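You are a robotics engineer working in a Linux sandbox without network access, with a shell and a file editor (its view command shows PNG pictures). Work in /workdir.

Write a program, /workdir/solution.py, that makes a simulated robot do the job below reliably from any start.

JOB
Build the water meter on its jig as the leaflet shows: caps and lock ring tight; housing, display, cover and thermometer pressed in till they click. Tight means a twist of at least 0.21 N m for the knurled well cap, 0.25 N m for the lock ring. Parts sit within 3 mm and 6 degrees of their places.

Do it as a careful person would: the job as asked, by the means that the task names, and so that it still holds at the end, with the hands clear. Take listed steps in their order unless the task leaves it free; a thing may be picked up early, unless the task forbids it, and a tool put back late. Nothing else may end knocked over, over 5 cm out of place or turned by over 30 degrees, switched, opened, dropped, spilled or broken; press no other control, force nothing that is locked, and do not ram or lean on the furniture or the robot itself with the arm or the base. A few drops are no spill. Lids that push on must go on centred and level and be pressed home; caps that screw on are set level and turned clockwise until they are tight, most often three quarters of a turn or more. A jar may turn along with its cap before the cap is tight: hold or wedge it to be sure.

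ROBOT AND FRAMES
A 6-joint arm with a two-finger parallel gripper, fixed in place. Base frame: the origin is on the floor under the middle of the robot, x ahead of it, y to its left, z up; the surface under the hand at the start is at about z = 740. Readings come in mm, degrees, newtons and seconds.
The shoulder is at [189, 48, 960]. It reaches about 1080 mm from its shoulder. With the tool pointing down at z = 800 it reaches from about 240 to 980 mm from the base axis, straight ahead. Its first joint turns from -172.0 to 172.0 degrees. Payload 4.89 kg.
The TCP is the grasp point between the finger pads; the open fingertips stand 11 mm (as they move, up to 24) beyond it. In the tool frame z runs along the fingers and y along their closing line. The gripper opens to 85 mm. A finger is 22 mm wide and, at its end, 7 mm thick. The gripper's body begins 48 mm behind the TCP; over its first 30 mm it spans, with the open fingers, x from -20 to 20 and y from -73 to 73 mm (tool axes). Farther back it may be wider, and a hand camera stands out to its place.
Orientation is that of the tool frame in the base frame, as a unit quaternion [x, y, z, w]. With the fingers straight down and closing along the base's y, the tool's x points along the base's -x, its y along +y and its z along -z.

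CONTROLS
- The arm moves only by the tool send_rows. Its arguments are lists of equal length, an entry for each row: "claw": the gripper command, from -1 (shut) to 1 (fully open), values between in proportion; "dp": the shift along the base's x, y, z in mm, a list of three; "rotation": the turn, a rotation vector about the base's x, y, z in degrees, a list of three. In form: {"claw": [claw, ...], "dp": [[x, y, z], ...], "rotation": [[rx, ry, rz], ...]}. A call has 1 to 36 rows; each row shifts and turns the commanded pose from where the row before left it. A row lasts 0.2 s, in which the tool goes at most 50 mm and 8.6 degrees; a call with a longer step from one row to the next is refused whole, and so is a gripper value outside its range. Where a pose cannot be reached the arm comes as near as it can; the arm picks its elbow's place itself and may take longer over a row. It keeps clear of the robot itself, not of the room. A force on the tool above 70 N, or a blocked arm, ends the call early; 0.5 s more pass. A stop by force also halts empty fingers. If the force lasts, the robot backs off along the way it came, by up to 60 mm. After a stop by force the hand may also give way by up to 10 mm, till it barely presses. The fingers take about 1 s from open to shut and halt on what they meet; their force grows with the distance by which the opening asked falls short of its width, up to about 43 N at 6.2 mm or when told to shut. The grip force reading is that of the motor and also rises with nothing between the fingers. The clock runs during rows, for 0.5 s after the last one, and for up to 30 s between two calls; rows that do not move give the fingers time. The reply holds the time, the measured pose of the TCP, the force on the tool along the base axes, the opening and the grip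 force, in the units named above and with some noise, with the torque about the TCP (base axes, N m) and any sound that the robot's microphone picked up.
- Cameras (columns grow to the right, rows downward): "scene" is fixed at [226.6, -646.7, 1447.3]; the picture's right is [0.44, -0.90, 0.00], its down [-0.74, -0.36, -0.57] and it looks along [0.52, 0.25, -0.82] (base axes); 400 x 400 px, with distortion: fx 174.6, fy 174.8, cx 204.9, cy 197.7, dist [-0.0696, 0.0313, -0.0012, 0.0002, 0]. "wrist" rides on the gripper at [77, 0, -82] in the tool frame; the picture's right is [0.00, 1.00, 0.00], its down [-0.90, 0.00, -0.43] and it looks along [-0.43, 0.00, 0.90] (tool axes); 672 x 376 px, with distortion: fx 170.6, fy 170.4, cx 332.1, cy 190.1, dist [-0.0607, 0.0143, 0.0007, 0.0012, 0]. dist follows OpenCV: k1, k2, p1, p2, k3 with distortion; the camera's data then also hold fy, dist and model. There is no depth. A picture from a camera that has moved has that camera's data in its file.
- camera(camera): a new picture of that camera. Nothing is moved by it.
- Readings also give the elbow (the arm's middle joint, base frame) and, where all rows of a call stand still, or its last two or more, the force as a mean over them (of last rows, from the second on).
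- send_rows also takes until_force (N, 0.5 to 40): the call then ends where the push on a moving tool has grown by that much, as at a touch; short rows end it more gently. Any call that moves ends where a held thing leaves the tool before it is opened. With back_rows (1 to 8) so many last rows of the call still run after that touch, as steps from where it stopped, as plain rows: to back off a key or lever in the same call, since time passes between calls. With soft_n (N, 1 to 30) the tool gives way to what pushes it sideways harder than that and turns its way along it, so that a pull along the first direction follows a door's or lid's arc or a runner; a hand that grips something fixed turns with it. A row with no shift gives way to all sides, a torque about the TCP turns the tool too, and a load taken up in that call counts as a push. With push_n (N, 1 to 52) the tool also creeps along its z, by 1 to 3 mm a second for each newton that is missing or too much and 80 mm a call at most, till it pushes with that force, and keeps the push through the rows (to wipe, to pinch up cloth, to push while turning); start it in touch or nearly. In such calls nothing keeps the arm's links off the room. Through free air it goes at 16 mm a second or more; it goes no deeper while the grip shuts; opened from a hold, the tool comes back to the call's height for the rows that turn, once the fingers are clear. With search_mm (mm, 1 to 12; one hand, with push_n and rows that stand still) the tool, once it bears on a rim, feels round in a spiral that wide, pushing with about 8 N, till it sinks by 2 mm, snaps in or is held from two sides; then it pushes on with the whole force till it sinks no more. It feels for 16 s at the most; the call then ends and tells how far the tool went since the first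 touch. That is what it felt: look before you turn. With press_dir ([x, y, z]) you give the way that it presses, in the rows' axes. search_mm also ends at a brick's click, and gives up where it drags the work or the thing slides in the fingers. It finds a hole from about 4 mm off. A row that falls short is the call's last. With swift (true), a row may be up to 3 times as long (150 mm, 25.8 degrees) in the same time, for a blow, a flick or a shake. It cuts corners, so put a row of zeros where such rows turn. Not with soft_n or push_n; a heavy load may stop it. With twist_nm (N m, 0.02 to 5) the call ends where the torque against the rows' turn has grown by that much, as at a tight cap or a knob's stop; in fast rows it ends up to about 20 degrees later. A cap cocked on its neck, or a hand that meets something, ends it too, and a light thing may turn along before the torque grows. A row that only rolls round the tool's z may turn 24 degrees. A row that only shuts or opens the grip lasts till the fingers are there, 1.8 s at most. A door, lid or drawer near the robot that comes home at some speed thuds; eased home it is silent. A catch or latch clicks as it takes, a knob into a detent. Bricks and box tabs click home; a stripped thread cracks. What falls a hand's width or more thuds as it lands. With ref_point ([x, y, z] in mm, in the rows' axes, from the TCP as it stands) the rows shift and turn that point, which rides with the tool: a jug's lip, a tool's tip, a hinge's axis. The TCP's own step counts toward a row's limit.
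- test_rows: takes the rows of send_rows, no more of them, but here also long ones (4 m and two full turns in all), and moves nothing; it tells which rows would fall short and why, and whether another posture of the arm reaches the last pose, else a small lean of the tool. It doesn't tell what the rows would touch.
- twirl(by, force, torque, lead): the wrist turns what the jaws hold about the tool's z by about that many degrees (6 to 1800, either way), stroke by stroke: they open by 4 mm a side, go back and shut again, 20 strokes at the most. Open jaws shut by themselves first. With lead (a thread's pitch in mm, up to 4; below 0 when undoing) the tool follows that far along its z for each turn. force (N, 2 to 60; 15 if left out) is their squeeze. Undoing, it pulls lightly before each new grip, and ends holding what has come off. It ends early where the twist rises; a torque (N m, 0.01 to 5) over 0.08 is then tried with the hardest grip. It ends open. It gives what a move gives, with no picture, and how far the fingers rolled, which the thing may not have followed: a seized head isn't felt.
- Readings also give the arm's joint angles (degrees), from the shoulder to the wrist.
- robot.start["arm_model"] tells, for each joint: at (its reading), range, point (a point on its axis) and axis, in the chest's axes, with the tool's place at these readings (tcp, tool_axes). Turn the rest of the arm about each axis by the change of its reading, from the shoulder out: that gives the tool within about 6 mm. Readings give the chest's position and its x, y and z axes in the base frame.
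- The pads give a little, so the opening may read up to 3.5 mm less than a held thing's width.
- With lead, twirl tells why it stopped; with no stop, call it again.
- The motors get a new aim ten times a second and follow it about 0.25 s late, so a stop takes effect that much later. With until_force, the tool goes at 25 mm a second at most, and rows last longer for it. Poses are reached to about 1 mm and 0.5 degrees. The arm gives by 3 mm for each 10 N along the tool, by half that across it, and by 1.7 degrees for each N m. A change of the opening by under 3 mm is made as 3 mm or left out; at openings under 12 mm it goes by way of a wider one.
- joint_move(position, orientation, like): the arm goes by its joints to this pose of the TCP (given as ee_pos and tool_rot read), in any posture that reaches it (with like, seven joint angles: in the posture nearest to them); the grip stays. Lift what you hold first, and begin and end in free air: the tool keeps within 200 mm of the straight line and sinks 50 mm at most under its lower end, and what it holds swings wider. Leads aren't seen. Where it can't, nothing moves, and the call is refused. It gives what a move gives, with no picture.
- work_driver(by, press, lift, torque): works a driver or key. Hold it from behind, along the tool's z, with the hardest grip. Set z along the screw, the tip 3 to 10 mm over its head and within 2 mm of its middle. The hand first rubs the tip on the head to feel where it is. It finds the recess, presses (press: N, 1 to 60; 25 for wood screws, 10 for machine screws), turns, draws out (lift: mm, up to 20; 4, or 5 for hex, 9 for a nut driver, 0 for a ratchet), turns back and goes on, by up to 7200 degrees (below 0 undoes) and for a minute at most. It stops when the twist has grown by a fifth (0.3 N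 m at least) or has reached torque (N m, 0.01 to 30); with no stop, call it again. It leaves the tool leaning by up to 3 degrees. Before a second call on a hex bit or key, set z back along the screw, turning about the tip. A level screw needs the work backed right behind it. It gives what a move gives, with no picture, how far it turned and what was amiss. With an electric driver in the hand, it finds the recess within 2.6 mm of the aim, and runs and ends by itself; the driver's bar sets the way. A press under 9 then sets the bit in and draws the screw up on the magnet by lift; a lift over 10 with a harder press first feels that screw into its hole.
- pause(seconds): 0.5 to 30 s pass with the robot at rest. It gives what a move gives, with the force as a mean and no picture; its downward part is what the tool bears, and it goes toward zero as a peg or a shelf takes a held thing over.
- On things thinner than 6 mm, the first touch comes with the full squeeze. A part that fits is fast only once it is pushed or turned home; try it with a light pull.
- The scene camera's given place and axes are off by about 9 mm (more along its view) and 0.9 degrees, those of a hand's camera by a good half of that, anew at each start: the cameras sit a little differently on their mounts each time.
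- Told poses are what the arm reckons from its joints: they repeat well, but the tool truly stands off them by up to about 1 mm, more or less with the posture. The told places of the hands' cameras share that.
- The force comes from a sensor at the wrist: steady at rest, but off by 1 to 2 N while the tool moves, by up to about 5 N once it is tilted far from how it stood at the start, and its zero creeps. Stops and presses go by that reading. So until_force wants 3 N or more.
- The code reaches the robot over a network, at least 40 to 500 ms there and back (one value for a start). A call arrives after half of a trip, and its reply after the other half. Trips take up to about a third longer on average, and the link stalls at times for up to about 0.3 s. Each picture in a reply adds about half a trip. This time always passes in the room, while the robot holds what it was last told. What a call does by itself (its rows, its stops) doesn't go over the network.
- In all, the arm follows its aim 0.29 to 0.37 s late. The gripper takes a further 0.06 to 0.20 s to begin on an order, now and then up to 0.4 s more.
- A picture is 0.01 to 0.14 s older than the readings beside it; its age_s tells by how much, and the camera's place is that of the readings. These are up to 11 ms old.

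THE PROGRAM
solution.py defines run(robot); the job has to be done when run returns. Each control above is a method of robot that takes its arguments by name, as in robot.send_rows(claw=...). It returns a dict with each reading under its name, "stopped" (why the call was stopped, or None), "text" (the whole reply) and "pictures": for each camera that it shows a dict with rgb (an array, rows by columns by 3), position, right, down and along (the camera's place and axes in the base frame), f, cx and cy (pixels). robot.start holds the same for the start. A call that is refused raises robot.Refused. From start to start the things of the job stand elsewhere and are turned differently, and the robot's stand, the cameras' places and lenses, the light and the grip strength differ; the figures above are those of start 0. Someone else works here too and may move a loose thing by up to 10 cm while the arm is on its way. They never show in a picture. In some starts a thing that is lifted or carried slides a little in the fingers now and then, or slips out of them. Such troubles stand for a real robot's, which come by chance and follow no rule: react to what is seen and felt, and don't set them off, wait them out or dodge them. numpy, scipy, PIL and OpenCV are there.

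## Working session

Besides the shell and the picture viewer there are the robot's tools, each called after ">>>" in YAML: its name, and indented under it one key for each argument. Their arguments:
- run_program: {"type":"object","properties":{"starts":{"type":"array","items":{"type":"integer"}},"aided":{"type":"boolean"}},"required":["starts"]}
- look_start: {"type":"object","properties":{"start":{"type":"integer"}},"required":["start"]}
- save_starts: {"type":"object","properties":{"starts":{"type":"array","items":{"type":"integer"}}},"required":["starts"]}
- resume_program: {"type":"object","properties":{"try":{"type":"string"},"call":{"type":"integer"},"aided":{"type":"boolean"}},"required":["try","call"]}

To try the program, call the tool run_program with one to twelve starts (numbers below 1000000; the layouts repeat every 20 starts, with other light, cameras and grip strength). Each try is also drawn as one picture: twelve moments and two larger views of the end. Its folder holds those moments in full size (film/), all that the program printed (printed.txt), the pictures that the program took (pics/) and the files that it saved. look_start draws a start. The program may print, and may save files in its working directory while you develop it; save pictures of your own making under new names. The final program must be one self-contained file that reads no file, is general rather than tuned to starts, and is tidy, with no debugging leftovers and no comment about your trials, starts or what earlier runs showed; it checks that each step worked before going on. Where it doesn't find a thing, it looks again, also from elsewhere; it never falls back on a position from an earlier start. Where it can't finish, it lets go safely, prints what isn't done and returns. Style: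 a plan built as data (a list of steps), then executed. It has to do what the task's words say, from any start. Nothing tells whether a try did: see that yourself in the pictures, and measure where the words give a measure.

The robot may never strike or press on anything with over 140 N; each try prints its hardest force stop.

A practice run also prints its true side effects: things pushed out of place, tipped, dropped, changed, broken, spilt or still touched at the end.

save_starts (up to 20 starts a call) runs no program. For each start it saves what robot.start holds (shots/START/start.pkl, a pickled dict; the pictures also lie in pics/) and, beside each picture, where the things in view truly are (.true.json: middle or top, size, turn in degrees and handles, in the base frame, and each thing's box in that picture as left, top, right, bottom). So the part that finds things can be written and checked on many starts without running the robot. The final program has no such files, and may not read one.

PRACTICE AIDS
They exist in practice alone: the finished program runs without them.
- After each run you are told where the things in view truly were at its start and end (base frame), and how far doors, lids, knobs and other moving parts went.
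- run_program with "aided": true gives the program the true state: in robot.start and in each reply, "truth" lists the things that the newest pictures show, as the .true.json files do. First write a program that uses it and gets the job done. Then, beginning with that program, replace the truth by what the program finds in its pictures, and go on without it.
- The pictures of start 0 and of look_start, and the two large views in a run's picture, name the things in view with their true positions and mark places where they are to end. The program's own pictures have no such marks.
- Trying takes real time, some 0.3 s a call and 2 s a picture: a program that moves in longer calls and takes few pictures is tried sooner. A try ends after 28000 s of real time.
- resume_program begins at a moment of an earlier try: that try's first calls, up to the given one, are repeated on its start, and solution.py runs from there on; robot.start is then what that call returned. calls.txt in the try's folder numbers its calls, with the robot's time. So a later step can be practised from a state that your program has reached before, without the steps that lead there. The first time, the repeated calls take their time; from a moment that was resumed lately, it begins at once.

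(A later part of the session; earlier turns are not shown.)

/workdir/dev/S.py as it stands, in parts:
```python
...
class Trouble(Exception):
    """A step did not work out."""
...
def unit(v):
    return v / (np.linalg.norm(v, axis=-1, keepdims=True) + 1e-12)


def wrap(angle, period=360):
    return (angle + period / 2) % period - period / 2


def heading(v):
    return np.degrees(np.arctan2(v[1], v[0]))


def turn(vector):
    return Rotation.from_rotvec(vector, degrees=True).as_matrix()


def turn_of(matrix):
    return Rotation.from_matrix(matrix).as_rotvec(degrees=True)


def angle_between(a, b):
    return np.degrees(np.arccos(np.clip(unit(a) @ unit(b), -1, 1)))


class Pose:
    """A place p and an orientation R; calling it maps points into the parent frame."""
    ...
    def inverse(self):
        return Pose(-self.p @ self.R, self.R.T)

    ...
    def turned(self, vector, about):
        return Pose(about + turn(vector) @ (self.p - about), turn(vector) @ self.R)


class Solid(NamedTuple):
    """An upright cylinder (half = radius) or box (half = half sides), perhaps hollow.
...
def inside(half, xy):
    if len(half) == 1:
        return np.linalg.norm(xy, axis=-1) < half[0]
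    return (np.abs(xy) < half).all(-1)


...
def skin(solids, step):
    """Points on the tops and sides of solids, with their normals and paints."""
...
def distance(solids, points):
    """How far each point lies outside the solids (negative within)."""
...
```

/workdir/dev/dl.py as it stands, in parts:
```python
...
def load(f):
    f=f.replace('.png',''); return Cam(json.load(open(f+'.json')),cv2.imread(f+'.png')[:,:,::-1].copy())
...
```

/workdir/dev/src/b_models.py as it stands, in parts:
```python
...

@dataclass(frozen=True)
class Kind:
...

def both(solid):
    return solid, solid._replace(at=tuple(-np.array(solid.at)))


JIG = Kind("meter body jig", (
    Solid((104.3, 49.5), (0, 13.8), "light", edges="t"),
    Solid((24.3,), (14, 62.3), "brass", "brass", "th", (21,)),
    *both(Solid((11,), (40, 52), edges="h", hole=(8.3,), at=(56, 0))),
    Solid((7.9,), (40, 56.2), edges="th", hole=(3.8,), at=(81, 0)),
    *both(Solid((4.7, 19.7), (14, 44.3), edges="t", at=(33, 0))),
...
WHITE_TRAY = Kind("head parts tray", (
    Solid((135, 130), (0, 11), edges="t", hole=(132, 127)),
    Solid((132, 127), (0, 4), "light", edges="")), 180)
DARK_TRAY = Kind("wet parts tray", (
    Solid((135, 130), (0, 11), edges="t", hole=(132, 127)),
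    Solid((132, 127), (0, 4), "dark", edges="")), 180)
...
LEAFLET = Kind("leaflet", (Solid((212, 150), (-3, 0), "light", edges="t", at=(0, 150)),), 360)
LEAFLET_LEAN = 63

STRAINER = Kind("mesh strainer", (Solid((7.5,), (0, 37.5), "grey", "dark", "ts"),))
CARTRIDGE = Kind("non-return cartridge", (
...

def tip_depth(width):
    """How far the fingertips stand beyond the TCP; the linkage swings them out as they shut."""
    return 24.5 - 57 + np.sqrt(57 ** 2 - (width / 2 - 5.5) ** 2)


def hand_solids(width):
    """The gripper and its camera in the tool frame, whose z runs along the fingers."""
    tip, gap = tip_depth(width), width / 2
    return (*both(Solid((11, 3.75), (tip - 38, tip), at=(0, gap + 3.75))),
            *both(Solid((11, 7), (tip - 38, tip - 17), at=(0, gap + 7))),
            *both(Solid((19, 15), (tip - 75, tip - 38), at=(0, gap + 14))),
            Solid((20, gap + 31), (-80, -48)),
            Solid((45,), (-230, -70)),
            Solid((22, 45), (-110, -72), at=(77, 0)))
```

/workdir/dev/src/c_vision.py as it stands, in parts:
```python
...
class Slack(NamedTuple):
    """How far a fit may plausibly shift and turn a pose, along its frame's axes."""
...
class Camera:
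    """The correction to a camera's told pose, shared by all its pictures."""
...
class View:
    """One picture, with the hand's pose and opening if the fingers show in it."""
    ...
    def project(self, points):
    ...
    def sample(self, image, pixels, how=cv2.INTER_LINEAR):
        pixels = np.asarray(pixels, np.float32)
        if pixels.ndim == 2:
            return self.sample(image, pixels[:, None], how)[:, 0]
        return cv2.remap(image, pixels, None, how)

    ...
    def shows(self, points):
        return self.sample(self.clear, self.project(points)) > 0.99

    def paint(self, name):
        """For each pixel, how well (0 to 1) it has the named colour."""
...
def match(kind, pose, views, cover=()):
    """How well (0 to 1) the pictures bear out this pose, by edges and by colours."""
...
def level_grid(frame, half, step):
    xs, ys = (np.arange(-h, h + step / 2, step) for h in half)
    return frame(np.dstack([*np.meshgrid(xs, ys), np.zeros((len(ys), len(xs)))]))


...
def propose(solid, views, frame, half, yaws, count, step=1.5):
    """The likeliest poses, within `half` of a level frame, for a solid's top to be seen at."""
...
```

View /workdir/dev/a.png

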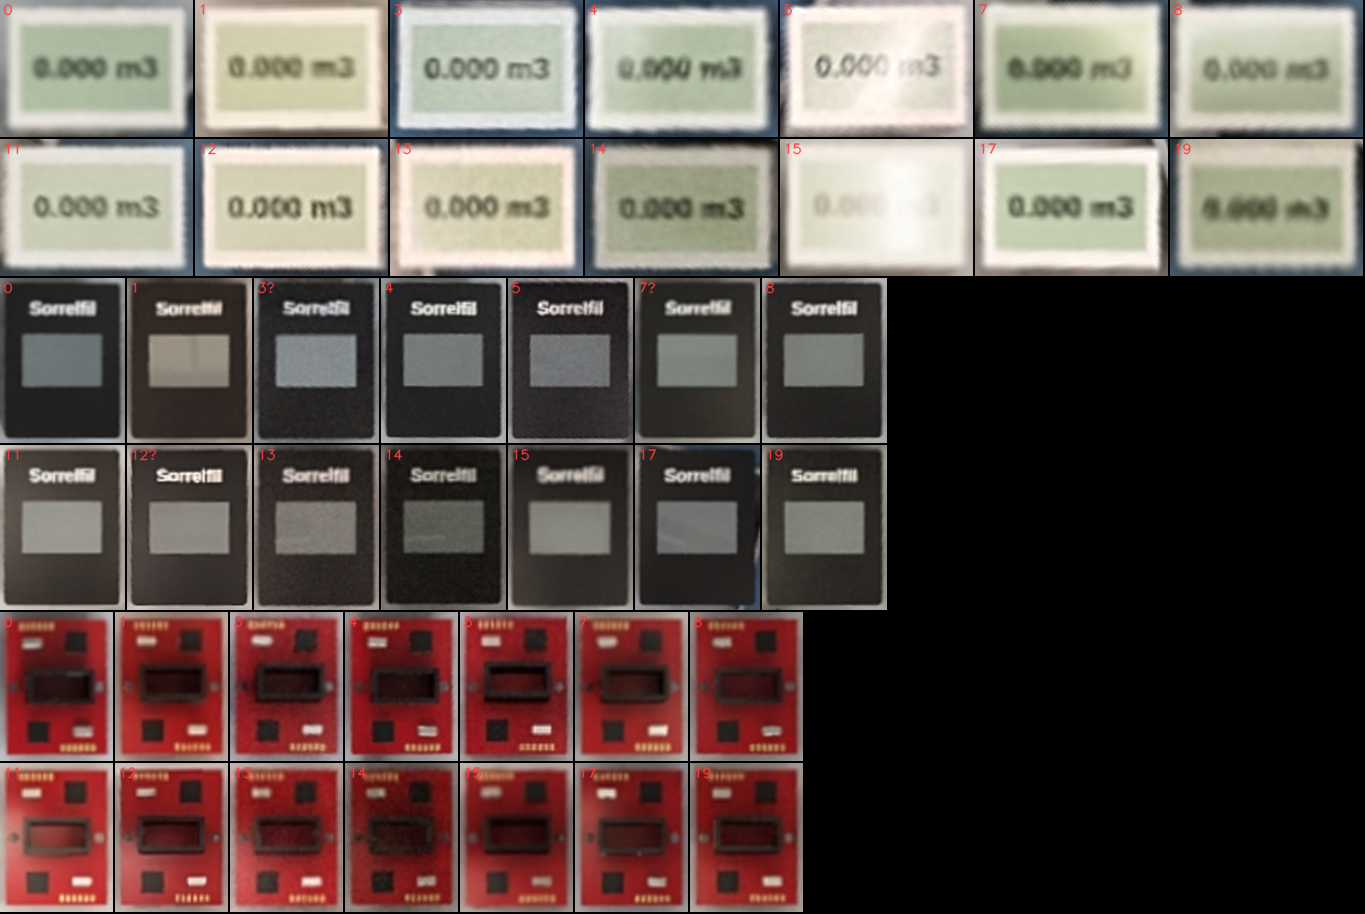

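```bash
cd /workdir/dev; df -h /workdir | tail -1; python -c "
import pickle,numpy
st=pickle.load(open('../shots/0/start.pkl','rb')); print(st['arm_model']['range'], numpy.__version__, list(st.keys()))
import glob
for f in sorted(glob.glob('../shots/*/start.pkl')):
    st=pickle.load(open(f,'rb')); print(f.split('/')[2],st['ee_pos'],st['joint angles'][6],st['chest position'],end=' | ')
"; ls ../runs/014_start60 ../runs/014_start60/pics | head -30; cat ../runs/014_start60/pics/$(ls ../runs/014_start60/pics | grep json | tail -1); head -c 600 ../runs/014_start60/calls.txt; grep -n "left the tool" -B3 -A3 ../runs/014_start20/printed.txt | cut -c1-250; cat ../runs/014_start60/printed.txt | cut -c1-220 | head -50
```

```text
/dev/vda        252G  2.0G   80G   3% /
[[-170.0, 170.0], [-95.0, 112.0], [0.0, 0.0], [2.0, 164.0], [-66.0, 273.0], [-170.0, 170.0], [-175.0, 175.0]] 2.3.5 ['stopped', 'text', 'clock', 'ee_pos', 'tool_rot', 'ft_force', 'ft_torque', 'width', 'gripper_force', 'joint angles', 'elbow', 'chest position', 'chest axes', 'pictures', 'arm_model']
0 [334.6, -351.2, 1021.9] -69.5 [-0.0, 0.1, 960.1] | 1 [591.2, 127.9, 1037.6] -0.6 [-0.1, 0.1, 960.0] | 10 [557.1, 64.9, 1018.5] -8.1 [0.1, -0.0, 960.0] | 11 [620.2, -105.2, 1020.1] -24.2 [-0.2, 0.2, 960.0] | 12 [389.5, -250.8, 1067.6] -56.2 [0.0, -0.1, 960.1] | 13 [559.4, -34.3, 1078.2] -19.4 [-0.2, 0.0, 960.0] | 14 [230.5, -387.7, 1057.1] -84.7 [-0.1, -0.0, 959.9] | 15 [333.9, -546.4, 1066.4] -76.2 [-0.1, -0.2, 960.1] | 16 [515.7, -278.2, 1020.1] -45.9 [-0.0, -0.1, 959.9] | 17 [507.8, -192.9, 1065.3] -39.2 [-0.0, 0.0, 960.1] | 18 [570.0, -301.0, 1058.5] -43.6 [-0.0, -0.0, 960.0] | 19 [559.6, 30.6, 1007.2] -11.9 [0.1, -0.1, 959.9] | 2 [405.5, -229.7, 1074.1] -52.5 [-0.2, -0.0, 960.0] | 3 [331.3, -335.7, 1035.6] -69.2 [-0.0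, -0.0, 959.9] | 4 [445.3, -126.2, 1008.8] -37.4 [0.1, -0.1, 959.8] | 5 [219.0, -463.6, 1034.9] -86.9 [0.1, -0.1, 960.2] | 6 [491.4, -313.3, 1070.4] -50.5 [-0.1, 0.0, 960.1] | 7 [307.2, -363.3, 996.7] -73.4 [0.1, 0.1, 959.8] | 8 [591.2, -243.2, 1004.3] -37.8 [0.2, 0.1, 960.1] | 9 [433.1, -308.4, 1039.7] -55.6 [-0.1, -0.0, 960.1] | ../runs/014_start60:
calls.txt
film
film.png
log.pkl
pics
printed.txt
solution.py

../runs/014_start60/pics:
000_scene.json
000_scene.png
000_wrist.json
000_wrist.png
002_wrist.json
002_wrist.png
005_wrist.json
005_wrist.png
007_wrist.json
007_wrist.png
010_wrist.json
010_wrist.png
012_wrist.json
012_wrist.png
015_wrist.json
015_wrist.png
019_wrist.json
019_wrist.png
025_wrist.json
025_wrist.png
{"position": [726.3, -274.9, 903.2], "right": [0.7254, -0.6883, 0.0031], "down": [-0.6217, -0.6532, 0.4323], "along": [-0.2955, -0.3155, -0.9017], "f": 170.6, "cx": 332.1, "cy": 190.1, "fy": 170.4, "dist": [-0.0607, 0.0143, 0.0007, 0.0012, 0], "model": "radial", "age_s": 0.026}1 3.3 s send_rows
2 3.6 s camera
3 6.5 s send_rows
4 6.8 s camera
5 9.7 s send_rows
6 10.0 s camera
7 13.1 s send_rows
8 13.4 s camera
9 16.5 s send_rows
10 16.8 s camera
11 19.6 s send_rows
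12 19.8 s camera
13 22.2 s send_rows
14 27.8 s send_rows
15 28.1 s camera
16 29.6 s send_rows
17 31.2 s send_rows
18 33.4 s send_rows
19 35.2 s send_rows
20 35.5 s camera
21 37.1 s send_rows
22 39.7 s send_rows
23 40.0 s camera
24 41.5 s send_rows
25 43.7 s send_rows
26 44.0 s camera
27 48.4 s send_rows
28 48.7 s camera
29 50.6 s send_rows
30 53.6 s send_rows
31 55.8 s send_rows
32 60.0 s send_rows
33 60.220-                     ~~~~~~^^^^^^^^^^^^^^^^^^^^^^^^^^^^^^^^^^^^^^^^^^^^^^^^
21-  File "/workdir/dev/S.py", line 642, in move
22-    raise Trouble(f"the arm did not get there ({self.reading['stopped'] or 'out of reach'})")
23:S.Trouble: the arm did not get there (stopped in row 4: the held thing left the tool; the commanded pose is now the measured one)
jig [ 633.42 -370.47  740.1 ] -134.99912802908045 mount [5.47 1.25 4.2 ] [-0.39  0.36 -0.87]
knurled well cap fit [0.23 0.79 0.  ] -0.0 0.57
knurled well cap shut t 33.4 p [-231.7   -6.6   41.4] F [0.2, 0.1, 0.3] Tz 0.01 w 30.9 gf 62.5  mean force: [-0.06, -0.1, 0.39]
   inhand [ 0.24  0.12 37.5 ] -> [ 0.19  0.08 37.32] [ 0.06 -1.84  0.03] 0.68 w 30.9
lower hit t 43.7 p [-55.5   0.1  87.8] F [0.5, 0.5, 1.0] Tz 0.02 w 30.9 gf 62.7 STOP stopped in row 7: the force on the tool changed by as much a
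   foot [-55.4   0.2  50.4]
   true knurled well cap [-374.8  -47.3] [ 4. 26.] yaw -118.0 tilt 0
   true knurled well cap [-55.2   0.8] [51. 73.] yaw 75.0 tilt 0
stroke t 48.4 p [-55.5  -0.1  86.8] F [2.9, 2.3, 0.6] Tz 0.06 w 30.9 gf 62.9 
125.6
   true knurled well cap [-374.8  -47.3] [ 4. 26.] yaw -118.0 tilt 0
   true knurled well cap [-55.2   0.8] [49. 72.] yaw -165.0 tilt 0
stroke t 60.0 p [-56.2   0.5  85.5] F [2.1, 1.6, 2.3] Tz 0.04 w 30.9 gf 62.9 
125.5
   true knurled well cap [-374.8  -47.3] [ 4. 26.] yaw -118.0 tilt 0
   true knurled well cap [-55.2   0.8] [48. 71.] yaw -45.0 tilt 0
stroke t 71.5 p [-55.9   0.4  84. ] F [1.5, 2.2, 1.3] Tz 0.02 w 30.9 gf 62.9 
125.6
   true knurled well cap [-374.8  -47.3] [ 4. 26.] yaw -118.0 tilt 0
   true knurled well cap [-55.2   0.8] [47. 70.] yaw 74.0 tilt 0
stroke t 83.7 p [-56.1   0.4  82.4] F [2.3, 1.7, 2.3] Tz 0.04 w 30.9 gf 63.4 
125.7
   true knurled well cap [-374.8  -47.3] [ 4. 26.] yaw -118.0 tilt 0
   true knurled well cap [-55.2   0.8] [46. 68.] yaw -166.0 tilt 0
stroke t 93.6 p [-55.4  -0.4  81.4] F [0.7, 0.4, 0.6] Tz -0.23 w 30.9 gf 63.0 STOP stopped in row 10: the torque grew by the amount asked; the 
-4.4
   true knurled well cap [-374.8  -47.3] [ 4. 26.] yaw -118.0 tilt 0
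   true knurled well cap [-55.2   0.8] [45. 68.] yaw 85.0 tilt 0
   true knurled well cap [-374.8  -47.3] [ 4. 26.] yaw -118.0 tilt 0
   true knurled well cap [-55.2   0.8] [45. 68.] yaw 75.0 tilt 0
[0.27, 0.3, 0.29, 0.31, 0.4, 0.34, 0.36, 0.4]
   true knurled well cap [-374.8  -47.3] [ 4. 26.] yaw -118.0 tilt 0
   true knurled well cap [-55.2   0.8] [45. 68.] yaw 75.0 tilt 0
[0.26, 0.4, 0.48, 0.58, 0.59, 0.57, 0.58, 0.56]
   true knurled well cap [-374.8  -47.3] [ 4. 26.] yaw -118.0 tilt 0
   true knurled well cap [-55.2   0.8] [45. 68.] yaw 75.0 tilt 0
[0.52, 0.43, 0.36, 0.3, 0.18, 0.27, 0.42, 0.64]
   true knurled well cap [-374.8  -47.3] [ 4. 26.] yaw -118.0 tilt 0
   true knurled well cap [-55.2   0.8] [45. 68.] yaw 75.0 tilt 0
[0.84, 0.74, 0.61, 0.53, 0.44, 0.35, 0.26, 0.21]
   true knurled well cap [-374.8  -47.3] [ 4. 26.] yaw -118.0 tilt 0
   true knurled well cap [-55.2   0.8] [45. 68.] yaw 75.0 tilt 0
[0.15, 0.41, 0.62, 0.72, 0.68, 0.59, 0.57, 0.49]
[0.27, 0.3, 0.29, 0.31, 0.4, 0.34, 0.36, 0.4, 0.26, 0.4, 0.48, 0.58, 0.59, 0.57, 0.58, 0.56, 0.52, 0.43, 0.36, 0.3, 0.18, 0.27, 0.42, 0.64, 0.84, 0.74, 0.61, 0.53, 0.44, 0.35, 0.26, 0.21, 0.15, 0.41, 0.62, 0.72, 0.68, 0.
```

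```bash
cd /workdir/dev; cp -r src src_ctx2; python - <<'E'
import re
s=open('src/b_models.py').read()
head,rest=s.split('@dataclass(frozen=True)')
i=rest.index('def both'); j=rest.index('STRAINER = Kind'); k=rest.index('def tip_depth')
new=head+'''class Hold(NamedTuple):
    """Where the pads can take a part: how high over its foot, and how wide it is there.

    They close along the part's y, unless `turn` turns the hand away from that.
    """
    level: float
    width: float
    turn: tuple = (0, 0, 0)


ALONG_X, ALONG_MINUS_X, ALONG_MINUS_Y, ENDWISE = (0, 0, -90), (0, 0, 90), (0, 0, 180), (90, 0, 0)
ON_SIDE, ON_END, UPSIDE_DOWN = (0, 90, 0), (90, 0, 0), (180, 0, 0)


@dataclass(frozen=True)
class Kind:
    """A kind of thing: its solids (origin under its middle), the first being its telltale top."""
    name: str
    solids: tuple
    holds: tuple = ()           # the best first
    period: int = 0             # turn after which its shape is the same; 0 for a round thing
    marks: tuple = ()           # spots on its top that its print leaves brighter than their opposites
    stand: Solid = None         # what its tray has for it to stand on
    topples: tuple = (ON_SIDE, UPSIDE_DOWN)     # turns into the other ways in which it can rest

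    @cached_property
    def height(self):
        return max(s.z[1] for s in self.solids)

    @cached_property
    def radius(self):
        return max(np.linalg.norm(s.half) + np.linalg.norm(s.at) for s in self.solids)

    def points(self, step=1.2):
        return skin(self.solids, step)[0]

    def resting(self, topple):
        """Its pose on level ground after that turn, with its middle over the origin."""
        pose = Pose(R=turn(topple))
        return pose - (*pose(Z * self.height / 2)[:2], pose(self.points())[:, 2].min())


'''+rest[i:j].replace('), 360)','), period=360)').replace('edges="")), 180)','edges="")), period=180)')+'''STRAINER = Kind("mesh strainer", (Solid((7.5,), (0, 37.5), "grey", "dark", "ts"),),
                (Hold(33, 14.7), Hold(25, 14.7), Hold(15, 14.7), Hold(19, 37.5, ENDWISE)))
CARTRIDGE = Kind("non-return cartridge", (
    Solid((7.4,), (26.5, 37.7), "blue", "blue"), Solid((7.4,), (0, 26.5), "", "grey", "bs")), STRAINER.holds)
CAP = Kind("knurled well cap", (Solid((15.1,), (0, 22.4), "brass", "brass"),),
           (Hold(17, 30.6), Hold(11, 30.6), Hold(11.2, 22.4, ENDWISE)))
CHAMBER = Kind("measuring chamber", (Solid((19.4,), (0, 38), "light", "grey", hole=(16.3,)),),
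               (Hold(35, 38.4), Hold(22, 38.4), Hold(19, 38, ENDWISE)))
IMPELLER = Kind("impeller", (
    Solid((5.9,), (0, 44.3), "orange", "orange", "ts"), Solid((3.5,), (44.3, 53.5), "orange", "orange", "ts"),
    Solid((15,), (0, 20), edges="")), (Hold(40, 12), Hold(34, 12)), topples=((0, 105, 0),))
SEAL = Kind("bowl seal", (Solid((24.9,), (0, 5), "green", "green", hole=(20,)),), (Hold(5, 49.6),),
            stand=Solid((24,), (-10, 0)), topples=())
MAGNET = Kind("drive magnet", (Solid((9,), (0, 9), "dark", "dark", hole=(4.6,)),),
              (Hold(6, 17.2), Hold(4.5, 17.2)), topples=(ON_SIDE,))
BELL = Kind("sealing bell", (
    Solid((13.3,), (12.5, 30.5), "grey", "grey", "tbs"), Solid((22,), (5, 12.5), "grey", "grey", "ts"),
    Solid((25,), (0, 5), "grey", "grey")), (Hold(24, 26.9), Hold(2.5, 50)), topples=((0, 111, 0), UPSIDE_DOWN))
LOCK_RING = Kind("lock ring", (Solid((29.3,), (0, 24), "brass", "brass", hole=(22.5,)),),
                 (Hold(19, 58.4), Hold(12, 58.4)))
SHIELD = Kind("shield ring", (Solid((16.7,), (0, 12.3), "grey", "grey", hole=(14.5,)),),
              (Hold(9, 33.4), Hold(6, 33.4)), topples=(ON_SIDE,))
HOUSING = Kind("head housing", (
    Solid((29, 39), (0, 16.2), "blue", "blue", hole=(26.5, 36.5)),
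    Solid((26.5, 36.5), (0, 4), edges="h", hole=(17.5,)),
    *both(Solid((9.6,), (4, 15.5), "blue", edges="th", hole=(7.75,), at=(0, 27.5))),
    *both(Solid((3.3,), (4, 31), "", "blue", "s", at=(21.5, 0))),
    *both(Solid((1.8,), (31, 38), edges="", at=(21.5, 0)))),
    (Hold(9, 58, ALONG_X), Hold(12, 78)), 180, topples=(ON_SIDE, ON_END))
CELL = Kind("lithium cell", (
    Solid((7,), (21, 24), "purple", "purple", "ts"), Solid((7,), (16.4, 21), "", "grey", "bs"),
    Solid((7,), (0, 16.4), "", "purple", "bs")),
    (Hold(21.5, 14.3), Hold(16, 14.3), Hold(9, 14.3), Hold(12, 24.5, ENDWISE)))
BOARD = Kind("meter circuit board", (
    Solid((25.4, 34), (0, 2), "red", "red", "t"),
    Solid((16, 8.7), (2, 11), "dark", "dark", hole=(13.5, 5.9))),
    (Hold(9, 16.8),), 180, stand=Solid((25, 34), (-14, 0)), topples=())
DISPLAY = Kind("display block", (
    Solid((22, 15), (9, 17), "pale", "grey"), Solid((13, 5.5), (0, 9), edges=""),
    Solid((18.8, 11), (17, 17.01), edges="t")),
    (Hold(14, 29.9), Hold(14, 29.9, ALONG_MINUS_Y), Hold(14, 44, ALONG_X), Hold(14, 44, ALONG_MINUS_X)),
    180, ((4.4, -1), (4.4, 0), (4.4, 1), (-9.7, 1.3)), topples=((37, 0, 0), ON_END, UPSIDE_DOWN))
COVER = Kind("head cover", (
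    Solid((29, 39), (0, 40), "dark", "dark", "tbs"), Solid((19.7, 12.8), (40, 40.1), edges="t")),
    (Hold(29, 58, ALONG_X), Hold(29, 58, ALONG_MINUS_X), Hold(29, 78), Hold(29, 78, ALONG_MINUS_Y)),
    180, ((-12, 26), (-6, 26), (0, 26), (6, 26), (12, 26)), topples=(ON_SIDE, ON_END))
THERMOMETER = Kind("plug-in thermometer", (
    Solid((7,), (18.8, 37.5), "yellow", "yellow"), Solid((7,), (16, 18.8), "", "dark", "bs"),
    Solid((7,), (12.5, 16), "", "yellow", "bs"), Solid((2.7,), (0, 12.5), "", "grey", "s")),
    (Hold(28, 14), Hold(32, 14), Hold(23, 14), Hold(17, 14), Hold(5, 5.4)), topples=(ON_SIDE,))


'''+rest[k:]
new=new.replace('''            Solid((45,), (-230, -70)),
            Solid((22, 45), (-110, -72), at=(77, 0)))
''','''            Solid((47,), (-230, -70)),
            Solid((25, 50), (-112, -68), at=(77, 0)))


@lru_cache(maxsize=None)
def hand_points(width):
    solids = hand_solids(width)
    tips = [(x, side * (width / 2 + y), tip_depth(width)) for x, side, y in product((-11, 11), (-1, 1), (0, 7.5))]
    return np.vstack([tips, skin(solids[:2], 2.5)[0], skin(solids[2:], 6)[0]])
''')
open('src/b_models.py','w').write(new)
E
cat > src/d_scene.py <<'E'


# ---------------------------------------------------------------- the scene

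SURE, FAIR = 0.5, 0.22      # matches that settle where a thing is, and that do if nothing is better


@dataclass(eq=False)
class Thing:
    kind: Kind
    pose: Pose = None           # None while it is lost or in the hand
    last_seen: np.ndarray = None
    seated: bool = False

    @property
    def middle(self):
        return self.pose(Z * self.kind.height / 2)

    def lose(self):
        self.pose, self.last_seen = None, self.middle


class Find(NamedTuple):
    score: float
    kind: Kind
    pose: Pose

    @property
    def middle(self):
        return self.pose(Z * self.kind.height / 2)

    def doubted(self, share):
        return self._replace(score=self.score * share)


def best_of(finds):
    return max(finds, key=lambda find: find.score)


class Relief:
    """The heights of things over the bench, on a millimetre grid round the jig."""
    HALF = np.array([700, 500])
    ROOM = (540, 330, 220)      # beyond the bench's ends and back, furniture and walls may be that high

    def __init__(self, frame, things):
        self.frame, self.widened = frame, {}
        self.heights = np.full(2 * self.HALF + 1, BENCH_Z + self.ROOM[2], np.float32)
        (x, y), (length, depth, _) = self.HALF, self.ROOM
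        self.heights[x - length:x + length, :y + depth] = BENCH_Z
        for thing in things:
            points = thing.pose(thing.kind.points())
            np.maximum.at(self.heights, self.cells(points), points[:, 2].astype(np.float32))

    def cells(self, points):
        xy = np.clip(self.frame.inverse(points)[..., :2], -self.HALF, self.HALF) + self.HALF
        return tuple(np.moveaxis(np.round(xy).astype(int), -1, 0))

    def at(self, points, margin):
        """The greatest height within `margin` of each point."""
        if margin not in self.widened:
            shape = cv2.MORPH_ELLIPSE if margin < 10 else cv2.MORPH_RECT
            self.widened[margin] = cv2.dilate(self.heights, cv2.getStructuringElement(shape, (2 * margin + 1,) * 2))
        return self.widened[margin][self.cells(points)]

    def gap(self, points, margin):
        """How far the points could sink before one came within `margin` of a thing's side."""
        return np.min(points[:, 2] - self.at(points, margin))


def nearest_views(views, point, count=4):
    showing = [view for view in views if view.shows(point[None])[0]]
    return sorted(showing, key=lambda view: np.linalg.norm(view.pose.p - point))[:count]


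def best_fit(kind, seeds, views, slack=STANDING):
    poses = [fit(kind, seed, views, slack) for seed in seeds]
    return best_of([Find(0, kind, None)] + [Find(match(kind, pose, views), kind, pose) for pose in poses])


def print_contrast(kind, pose, views):
    """Positive where the print on a part's top lies as this pose has it, negative where reversed."""
    spots = np.c_[kind.marks, np.full(len(kind.marks), kind.height)]
    return np.mean([sign * weight * view.sample(view.rgb, view.project(pose(spots * (sign, sign, 1) + Y * aside)))
                    for view, sign, (aside, weight) in product(views, (1, -1), ((0, 6), (5, -3), (-5, -3)))])


def find_bench(views):
    """A level frame in the middle of the blue mat, with y pointing away from the robot."""
    grid = level_grid(Pose((600, -200, BENCH_Z)), (900, 1100), 5)
    mat = np.any([view.sample(view.paint("mat") * view.clear, view.project(grid)) > 0.9 for view in views], 0)
    mat = cv2.morphologyEx(mat.astype(np.uint8), cv2.MORPH_OPEN, np.ones((3, 3)))
    count, labels, stats, _ = cv2.connectedComponentsWithStats(cv2.dilate(mat, np.ones((5, 5))))
    if count < 2:
        raise Trouble("the bench is not in sight")
    points = grid[(labels == 1 + stats[1:, cv2.CC_STAT_AREA].argmax()) & (mat > 0)]
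    middle, (length, depth), yaw = cv2.minAreaRect(points[:, :2].astype(np.float32))
    bench = Pose((*middle, BENCH_Z), yaw=yaw + 90 * (length < depth))
    return bench if bench.R[:2, 1] @ middle > 0 else bench @ Pose(yaw=180)


def find_jig(views, bench):
    seeds = propose(JIG.solids[0], views, bench, (260, 260), np.arange(-24, 25, 4), 5, 3)
    return best_fit(JIG, seeds, views, Slack((9, 9, 0), (0, 0, 5)))


class Scene:
    """What is known to be on the bench."""

    def __init__(self, jig):
        self.jig = Thing(JIG, jig)
        self.trays, self.fixtures, self.parts = [], [], []

    @property
    def frame(self):
        return Pose((*self.jig.pose.p[:2], BENCH_Z), self.jig.pose.R)

    def relief(self, without=None):
        things = (self.jig, *self.trays, *self.fixtures, *self.parts)
        return Relief(self.frame, [thing for thing in things if thing.pose and thing is not without])

    def ground(self, point):
        on_tray = any(inside(tray.kind.solids[0].half, tray.pose.inverse(point)[:2]) for tray in self.trays)
        return BENCH_Z + on_tray * WHITE_TRAY.solids[1].z[1]

    def cover(self, point, without=None):
        """The things near a point, which may hide something there."""
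        return [(thing.kind.solids, thing.pose) for thing in (self.jig, *self.parts) if thing.pose
                and thing is not without and np.linalg.norm(thing.middle - point) < thing.kind.radius + 70]

    def find_furniture(self, views):
        """Looks for the trays and the leaflet. Tells whether it found them."""
        finds = []
        for kind, side in ((WHITE_TRAY, 1), (DARK_TRAY, -1)):
            top = kind.solids[0]._replace(top=kind.solids[1].top, hole=())
            seeds = propose(top, views, self.frame @ Pose((300 * side, -60, 0)), (270, 230),
                            np.arange(-30, 31, 2), 3, 3)
            finds.append(best_fit(kind, seeds, views))
        seeds = propose(Solid((LEAFLET.solids[0].half[0], 20), (0, 0), "light"), views,
                        self.frame @ Pose((0, 130, 0)), (450, 80), np.arange(-10, 11, 1), 3, 3)
        seeds = [seed @ Pose((0, -20, 0), turn(X * LEAFLET_LEAN)) for seed in seeds]
        leaflet = best_fit(LEAFLET, seeds, views, Slack((20, 9, 0), (0, 0, 3))).pose
        if not leaflet or min(find.score for find in finds) < FAIR / 2:
            return False
        self.trays = [Thing(find.kind, find.pose) for find in finds]
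        self.fixtures = [Thing(LEAFLET, leaflet @ Pose(X * aside)) for aside in (-60, 60)]
        return True

    def is_free(self, kind, pose):
        """Whether a thing could be there without cutting into a known one."""
        points = pose(kind.points(3))
        return all(np.mean(distance(solids, place.inverse(points)) < -1.5) < 0.03
                   for solids, place in self.cover(pose.p) + [
                       (thing.kind.solids, thing.pose) for thing in self.fixtures if thing.kind is LEAFLET])

    def judged(self, kind, pose, views, slack, without=None):
        """A pose fitted to the pictures nearest to it, with its match."""
        views = nearest_views(views, pose(Z * kind.height / 2))
        if not views:
            return Find(0, kind, pose)
        cover = self.cover(pose.p, without)
        pose = fit(kind, pose, views, slack, cover=cover)
        if kind.marks and pose.tilt < 60 and print_contrast(kind, pose, views) < -0.015:
            pose = pose @ Pose(yaw=180)
        return Find(match(kind, pose, views, cover) * min(1, 0.6 + 0.2 * len(views)), kind, pose)

    def upright_finds(self, kind, views, frame, half):
        for stand in {0, -kind.stand.z[0] if kind.stand else 0}:
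            for seed in propose(kind.solids[0], views, frame + Z * (stand or 3), half,
                                np.arange(0, kind.period or 1, 5), 6):
                seed.p[2] = BENCH_Z + stand if stand else self.ground(seed.p)
                find = self.judged(kind, seed, views, STANDING)
                yield find
                if FAIR / 2 < find.score < (1 if kind.period else SURE):
                    leaning = self.judged(kind, find.pose, views, LOOSE)
                    if leaning.pose.tilt > 3:
                        yield leaning.doubted(0.92 if kind.period else 0.75)

    def toppled_finds(self, kind, views, frame, half):
        for topple in kind.topples:
            resting = kind.resting(topple)
            points = resting(skin(kind.solids[:1], 1.2)[0])
            low, high = points.min(0), points.max(0)
            middle, is_round = (low + high) / 2, topple == UPSIDE_DOWN and not kind.period
            shadow = Solid(tuple((high - low)[:2 - is_round] / 2), (0, middle[2]), kind.solids[0].side)
            for seed in propose(shadow, views, frame + 3 * Z, half, np.arange(0, 1 if is_round else 180, 10), 5):
                seed.p[2] = self.ground(seed.p)
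                for yaw in (0, 180)[:2 - is_round]:
                    find = self.judged(kind, seed @ Pose(yaw=yaw) @ (resting - middle * (1, 1, 0)), views, STANDING)
                    yield self.judged(kind, find.pose, views, Slack((3, 3, 1.5), (5, 5, 8))).doubted(0.8)

    def lost(self, kind):
        return [thing for thing in self.parts if thing.kind is kind and not thing.pose]

    def assign(self, finds, least):
        """Gives the best finds to lost parts of their kinds."""
        for score, kind, pose in sorted(finds, key=lambda find: -find.score):
            if score > least and self.lost(kind) and self.is_free(kind, pose):
                self.lost(kind)[0].pose = pose
                if kind.stand and abs(pose.p[2] + kind.stand.z[0] - BENCH_Z) < 2:
                    self.fixtures.append(Thing(Kind("stand", (kind.stand,)), pose))

    def leads(self, finds, count):
        """The places of the best few finds that lie apart and are not taken."""
        places = []
        for find in sorted(finds, key=lambda find: -find.score):
            apart = all(np.linalg.norm(find.middle - place) > 25 for place in places)
            if find.score > FAIR / 3 and apart and self.is_free(find.kind, find.pose):
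                places.append(find.middle)
        return places[:count]
E
cat > src/e_arm.py <<'E'


# ---------------------------------------------------------------- the arm

FINGERS_DOWN = np.diag([-1.0, 1.0, -1.0])
TOLD_MOUNT = Pose((77, 0, -82), turn(Y * -25.47) @ turn(Z * 90))
SHOULDER = np.array([60, 0, 960])
REACH = (300, 800)          # from the shoulder to the forearm's end


def pointing(yaw, tilt=0):
    """A hand orientation: yaw 0 has the camera on the -x side, and a positive tilt lowers it."""
    return turn(Z * yaw) @ turn(Y * -tilt) @ FINGERS_DOWN


def yaw_and_lean(R):
    """Splits a hand orientation into a turn about the vertical and a lean that follows it."""
    axis = np.cross(-Z, R[:, 2])
    lean = unit(axis) * angle_between(-Z, R[:, 2])
    return heading((turn(-lean) @ R @ FINGERS_DOWN)[:, 0]), lean


class Posture:
    """How the arm stands for a pose of the hand: its first and last joint, and the wrist's links."""

    def __init__(self, hand):
        wrist = hand(Z * -242)
        out = wrist - SHOULDER
        self.swing = heading(out) - np.degrees(np.arcsin(133.3 / max(np.hypot(*out[:2]), 134)))
        across = turn(Z * self.swing) @ Y
        link = unit(np.cross(hand.R[:, 2], across))
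        self.roll = angle_between(-link, hand.R[:, 0])
        self.joints = np.array([wrist, wrist - 100 * link, wrist - 100 * link - 133.3 * across])
        self.stretch = np.linalg.norm(self.joints[-1] - SHOULDER)


class Arm:
    """Moves the hand and keeps the newest readings."""

    def __init__(self, robot):
        self.robot = robot
        self.wrist_camera = Camera()
        self.clicked = False
        self.note(robot.start)
        self.aim, self.opening, self.idle_force = self.pose, self.width, 0

    def note(self, reading):
        self.reading = reading
        self.pose = Pose(reading["ee_pos"], Rotation.from_quat(reading["tool_rot"]).as_matrix())
        self.width, self.roll = reading["width"], reading["joint angles"][6]
        self.clicked |= any(sound in reading["text"].partition("heard")[2] for sound in ("snap", "click"))

    @staticmethod
    def path(start, goal, step):
        """Poses from start to goal, turning the way that keeps the last joint within its range."""
        (yaw, lean), (last_yaw, last_lean) = yaw_and_lean(start.R), yaw_and_lean(goal.R)
        turning = wrap(last_yaw - yaw)
        if abs(turning) > 15:
            swing, last_swing = Posture(start).swing, Posture(goal).swing
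            turning = last_swing + wrap(last_yaw - last_swing) - swing - wrap(yaw - swing)
        angle = abs(turning) + np.linalg.norm(last_lean - lean)
        count = int(np.ceil(max(np.linalg.norm(goal.p - start.p) / step, angle / 8, 1)))
        return [Pose(start.p + s * (goal.p - start.p), turn(lean + s * (last_lean - lean)) @ pointing(yaw + s * turning))
                for s in np.arange(1, count + 1) / count]

    def send(self, poses, **options):
        """Runs through the poses, a row each. Tells whether something stopped it early."""
        for first in range(0, len(poses), 36):
            chain = [self.aim, *poses[first:first + 36]]
            try:
                self.note(self.robot.send_rows(
                    claw=[float(np.clip(self.opening / 42.5 - 1, -1, 1))] * (len(chain) - 1),
                    dp=[(b.p - a.p).tolist() for a, b in zip(chain, chain[1:])],
                    rotation=[turn_of(b.R @ a.R.T).tolist() for a, b in zip(chain, chain[1:])], **options))
            except self.robot.Refused as refusal:
                raise Trouble(f"a move was refused ({refusal})")
            self.aim = chain[-1]
            if self.reading["stopped"] or "out of reach" in self.reading["text"]:
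                self.aim = self.pose
                if "left the tool" in (self.reading["stopped"] or ""):
                    raise Trouble("it slipped out of the fingers")
                return True
        return False

    def follow(self):
        """Draws the reckoned aim toward the measured pose, so that errors don't add up."""
        miss = self.pose.p - self.aim.p
        share = 0.6 if np.linalg.norm(miss) < 1.2 else 1
        self.aim = self.aim.turned(0.5 * turn_of(self.pose.R @ self.aim.R.T), self.aim.p) + share * miss

    def move(self, *goals):
        poses = []
        for goal in goals:
            poses += self.path(poses[-1] if poses else self.aim, goal, 40)
        if self.send(poses + poses[-1:]):
            raise Trouble(f"the arm did not get there ({self.reading['stopped'] or 'out of reach'})")
        self.follow()
        self.idle_force = self.reading["ft_force"][2]

    def feel(self, shift, force=4, step=2):
        """Moves until it touches something with that force. Tells whether it did."""
        return self.send(self.path(self.aim, self.aim + shift, step), until_force=force)

    def push(self, force, rows=8, **options):
        self.send([self.aim] * rows, push_n=float(np.clip(force + self.idle_force, 1, 52)),
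                  press_dir=[0, 0, -1], **options)
        self.aim = self.pose

    def grip(self, opening):
        self.opening = opening
        self.send([self.aim] * 3)

    def open(self, more):
        self.grip(self.width + more)
        self.follow()

    def look(self):
        view = View(self.robot.camera(camera="wrist")["pictures"]["wrist"], self.wrist_camera, width=self.width)
        view.hand = view.told @ TOLD_MOUNT.inverse
        return view
E
cat > src/f_grasps.py <<'E'


# ---------------------------------------------------------------- choosing grasps

BITE = 4                    # how far the fingertips reach past the spot that they hold
STEEPEST = 52               # the hand's greatest lean
# Room round the fingers, the most first: (opening beyond the part's width, margin outside, cost).
LEEWAYS = ((14, 6, 0), (10, 4, 1), (7, 2, 3), (5, 1, 7))


class Grasp(NamedTuple):
    cost: float
    held: Pose              # the part in the tool frame
    width: float


class Stance(NamedTuple):
    """A pose of the hand round a part, with the opening that there is room for."""
    cost: float = np.inf
    hand: Pose = None
    opening: float = 0


class Move(NamedTuple):
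    cost: float = np.inf
    grasp: Grasp = None
    pick: Stance = None
    place: Stance = None


@lru_cache(maxsize=None)
def grasps(kind, straight=False):
    """The ways of holding a part, the best first; with `straight`, only those along its axis."""
    result = []
    for rank, hold in enumerate(kind.holds):
        leans = (0,) if straight or hold.turn == ENDWISE else range(-135, 136, 15)
        for lean, aside in product(leans, (0,) if straight else (0, 7, -7)):
            pad = Pose((aside, 0, tip_depth(hold.width) - BITE))
            hand = Pose(Z * hold.level, turn(hold.turn) @ pointing(0, lean)) @ pad.inverse
            if distance(kind.solids, hand(hand_points(hold.width + 3))).min() > 0.3:
                cost = rank * (0.3 if kind.marks else 1.5) + abs(aside) / 3 + abs(lean) / 20
                result.append(Grasp(cost, hand.inverse, hold.width))
    return sorted(result, key=lambda grasp: grasp.cost)


def twins(kind, pose):
    """The poses that put a part in the same place, as far as it matters."""
    if not kind.period:
        axis = pose.R[:, 2]
        level = unit(np.cross(Z, axis) + 1e-6 * np.cross(axis, X))
        pose = Pose(pose.p, np.c_[np.cross(level, axis), level, axis])
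    return [pose @ Pose(yaw=yaw) for yaw in range(0, 360, 360 if kind.marks else kind.period or 15)]


def awkwardness(hand, relief):
    """What a pose of the hand costs for its leans and its turn; infinite if the arm can't take it."""
    lean, slope = angle_between(hand.R[:, 2], -Z), abs(hand.R[2, 1])
    if lean > STEEPEST or slope > 0.45:
        return np.inf
    posture, lifted = Posture(hand), Posture(hand + 90 * Z)
    if not (REACH[0] < posture.stretch < REACH[1] and lifted.stretch < REACH[1] + 8 and posture.roll < 155):
        return np.inf
    if relief.gap(posture.joints, 50) < 55:
        return np.inf
    return (lean / 25) ** 2 + 10 * slope + (posture.roll / 110) ** 2


def best_stance(grasp, poses, relief, limit=np.inf, shunned=()):
    """The best stance, if one costs less than `limit`, for holding a part in one of the poses."""
    hands = [pose @ grasp.held.inverse for pose in poses]
    costs = [awkwardness(hand, relief) + sum(8 for R in shunned if np.linalg.norm(turn_of(hand.R @ R.T)) < 40)
             for hand in hands]
    best = Stance()
    for index, (more, margin, penalty) in product(np.argsort(costs), LEEWAYS):
        if costs[index] + penalty < min(best.cost, limit):
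            opening = min(85, grasp.width + more)
            if all(relief.gap(hands[index](hand_points(width)), margin) > 0.6 for width in (opening, grasp.width)):
                best = Stance(costs[index] + penalty, hands[index], opening)
    return best


def best_move(options, starts, goals, relief, shunned):
    """The cheapest of the grasps that has room both at one of the starts and at one of the goals."""
    best = Move()
    for grasp in options:
        if grasp.cost < best.cost:
            pick = best_stance(grasp, starts, relief, best.cost - grasp.cost, shunned)
            if pick.hand:
                place = best_stance(grasp, goals, relief, best.cost - grasp.cost - pick.cost)
                if place.hand:
                    best = Move(grasp.cost + pick.cost + place.cost, grasp, pick, place)
    return best


def parking_poses(kind, frame, relief):
    """Poses on the free bench in front of the jig: standing ones, and ones lying along the pipe."""
    spots = level_grid(frame @ Pose((0, -140, 0)), (80, 50), 10).reshape(-1, 3)
    crowding = sum(relief.at(spots, margin) - BENCH_Z for margin in (20, 35, 50, 65))
    spot = Pose(spots[np.argmin(crowding + np.linalg.norm(spots - spots.mean(0), axis=1) / 20)], frame.R)
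    standing = [spot @ Pose(yaw=yaw) for yaw in range(-90, 91, 30 if kind.period else 15)]
    if not kind.period:
        standing = twins(kind, spot)
    lying = [pose for topple, yaw in product(kind.topples[:1], (-20, 0, 20, 160, 180, 200))
             for pose in twins(kind, spot @ Pose(yaw=yaw) @ kind.resting(topple))]
    return ([] if kind is THERMOMETER else standing), lying
E
```

```text
(no output)
```

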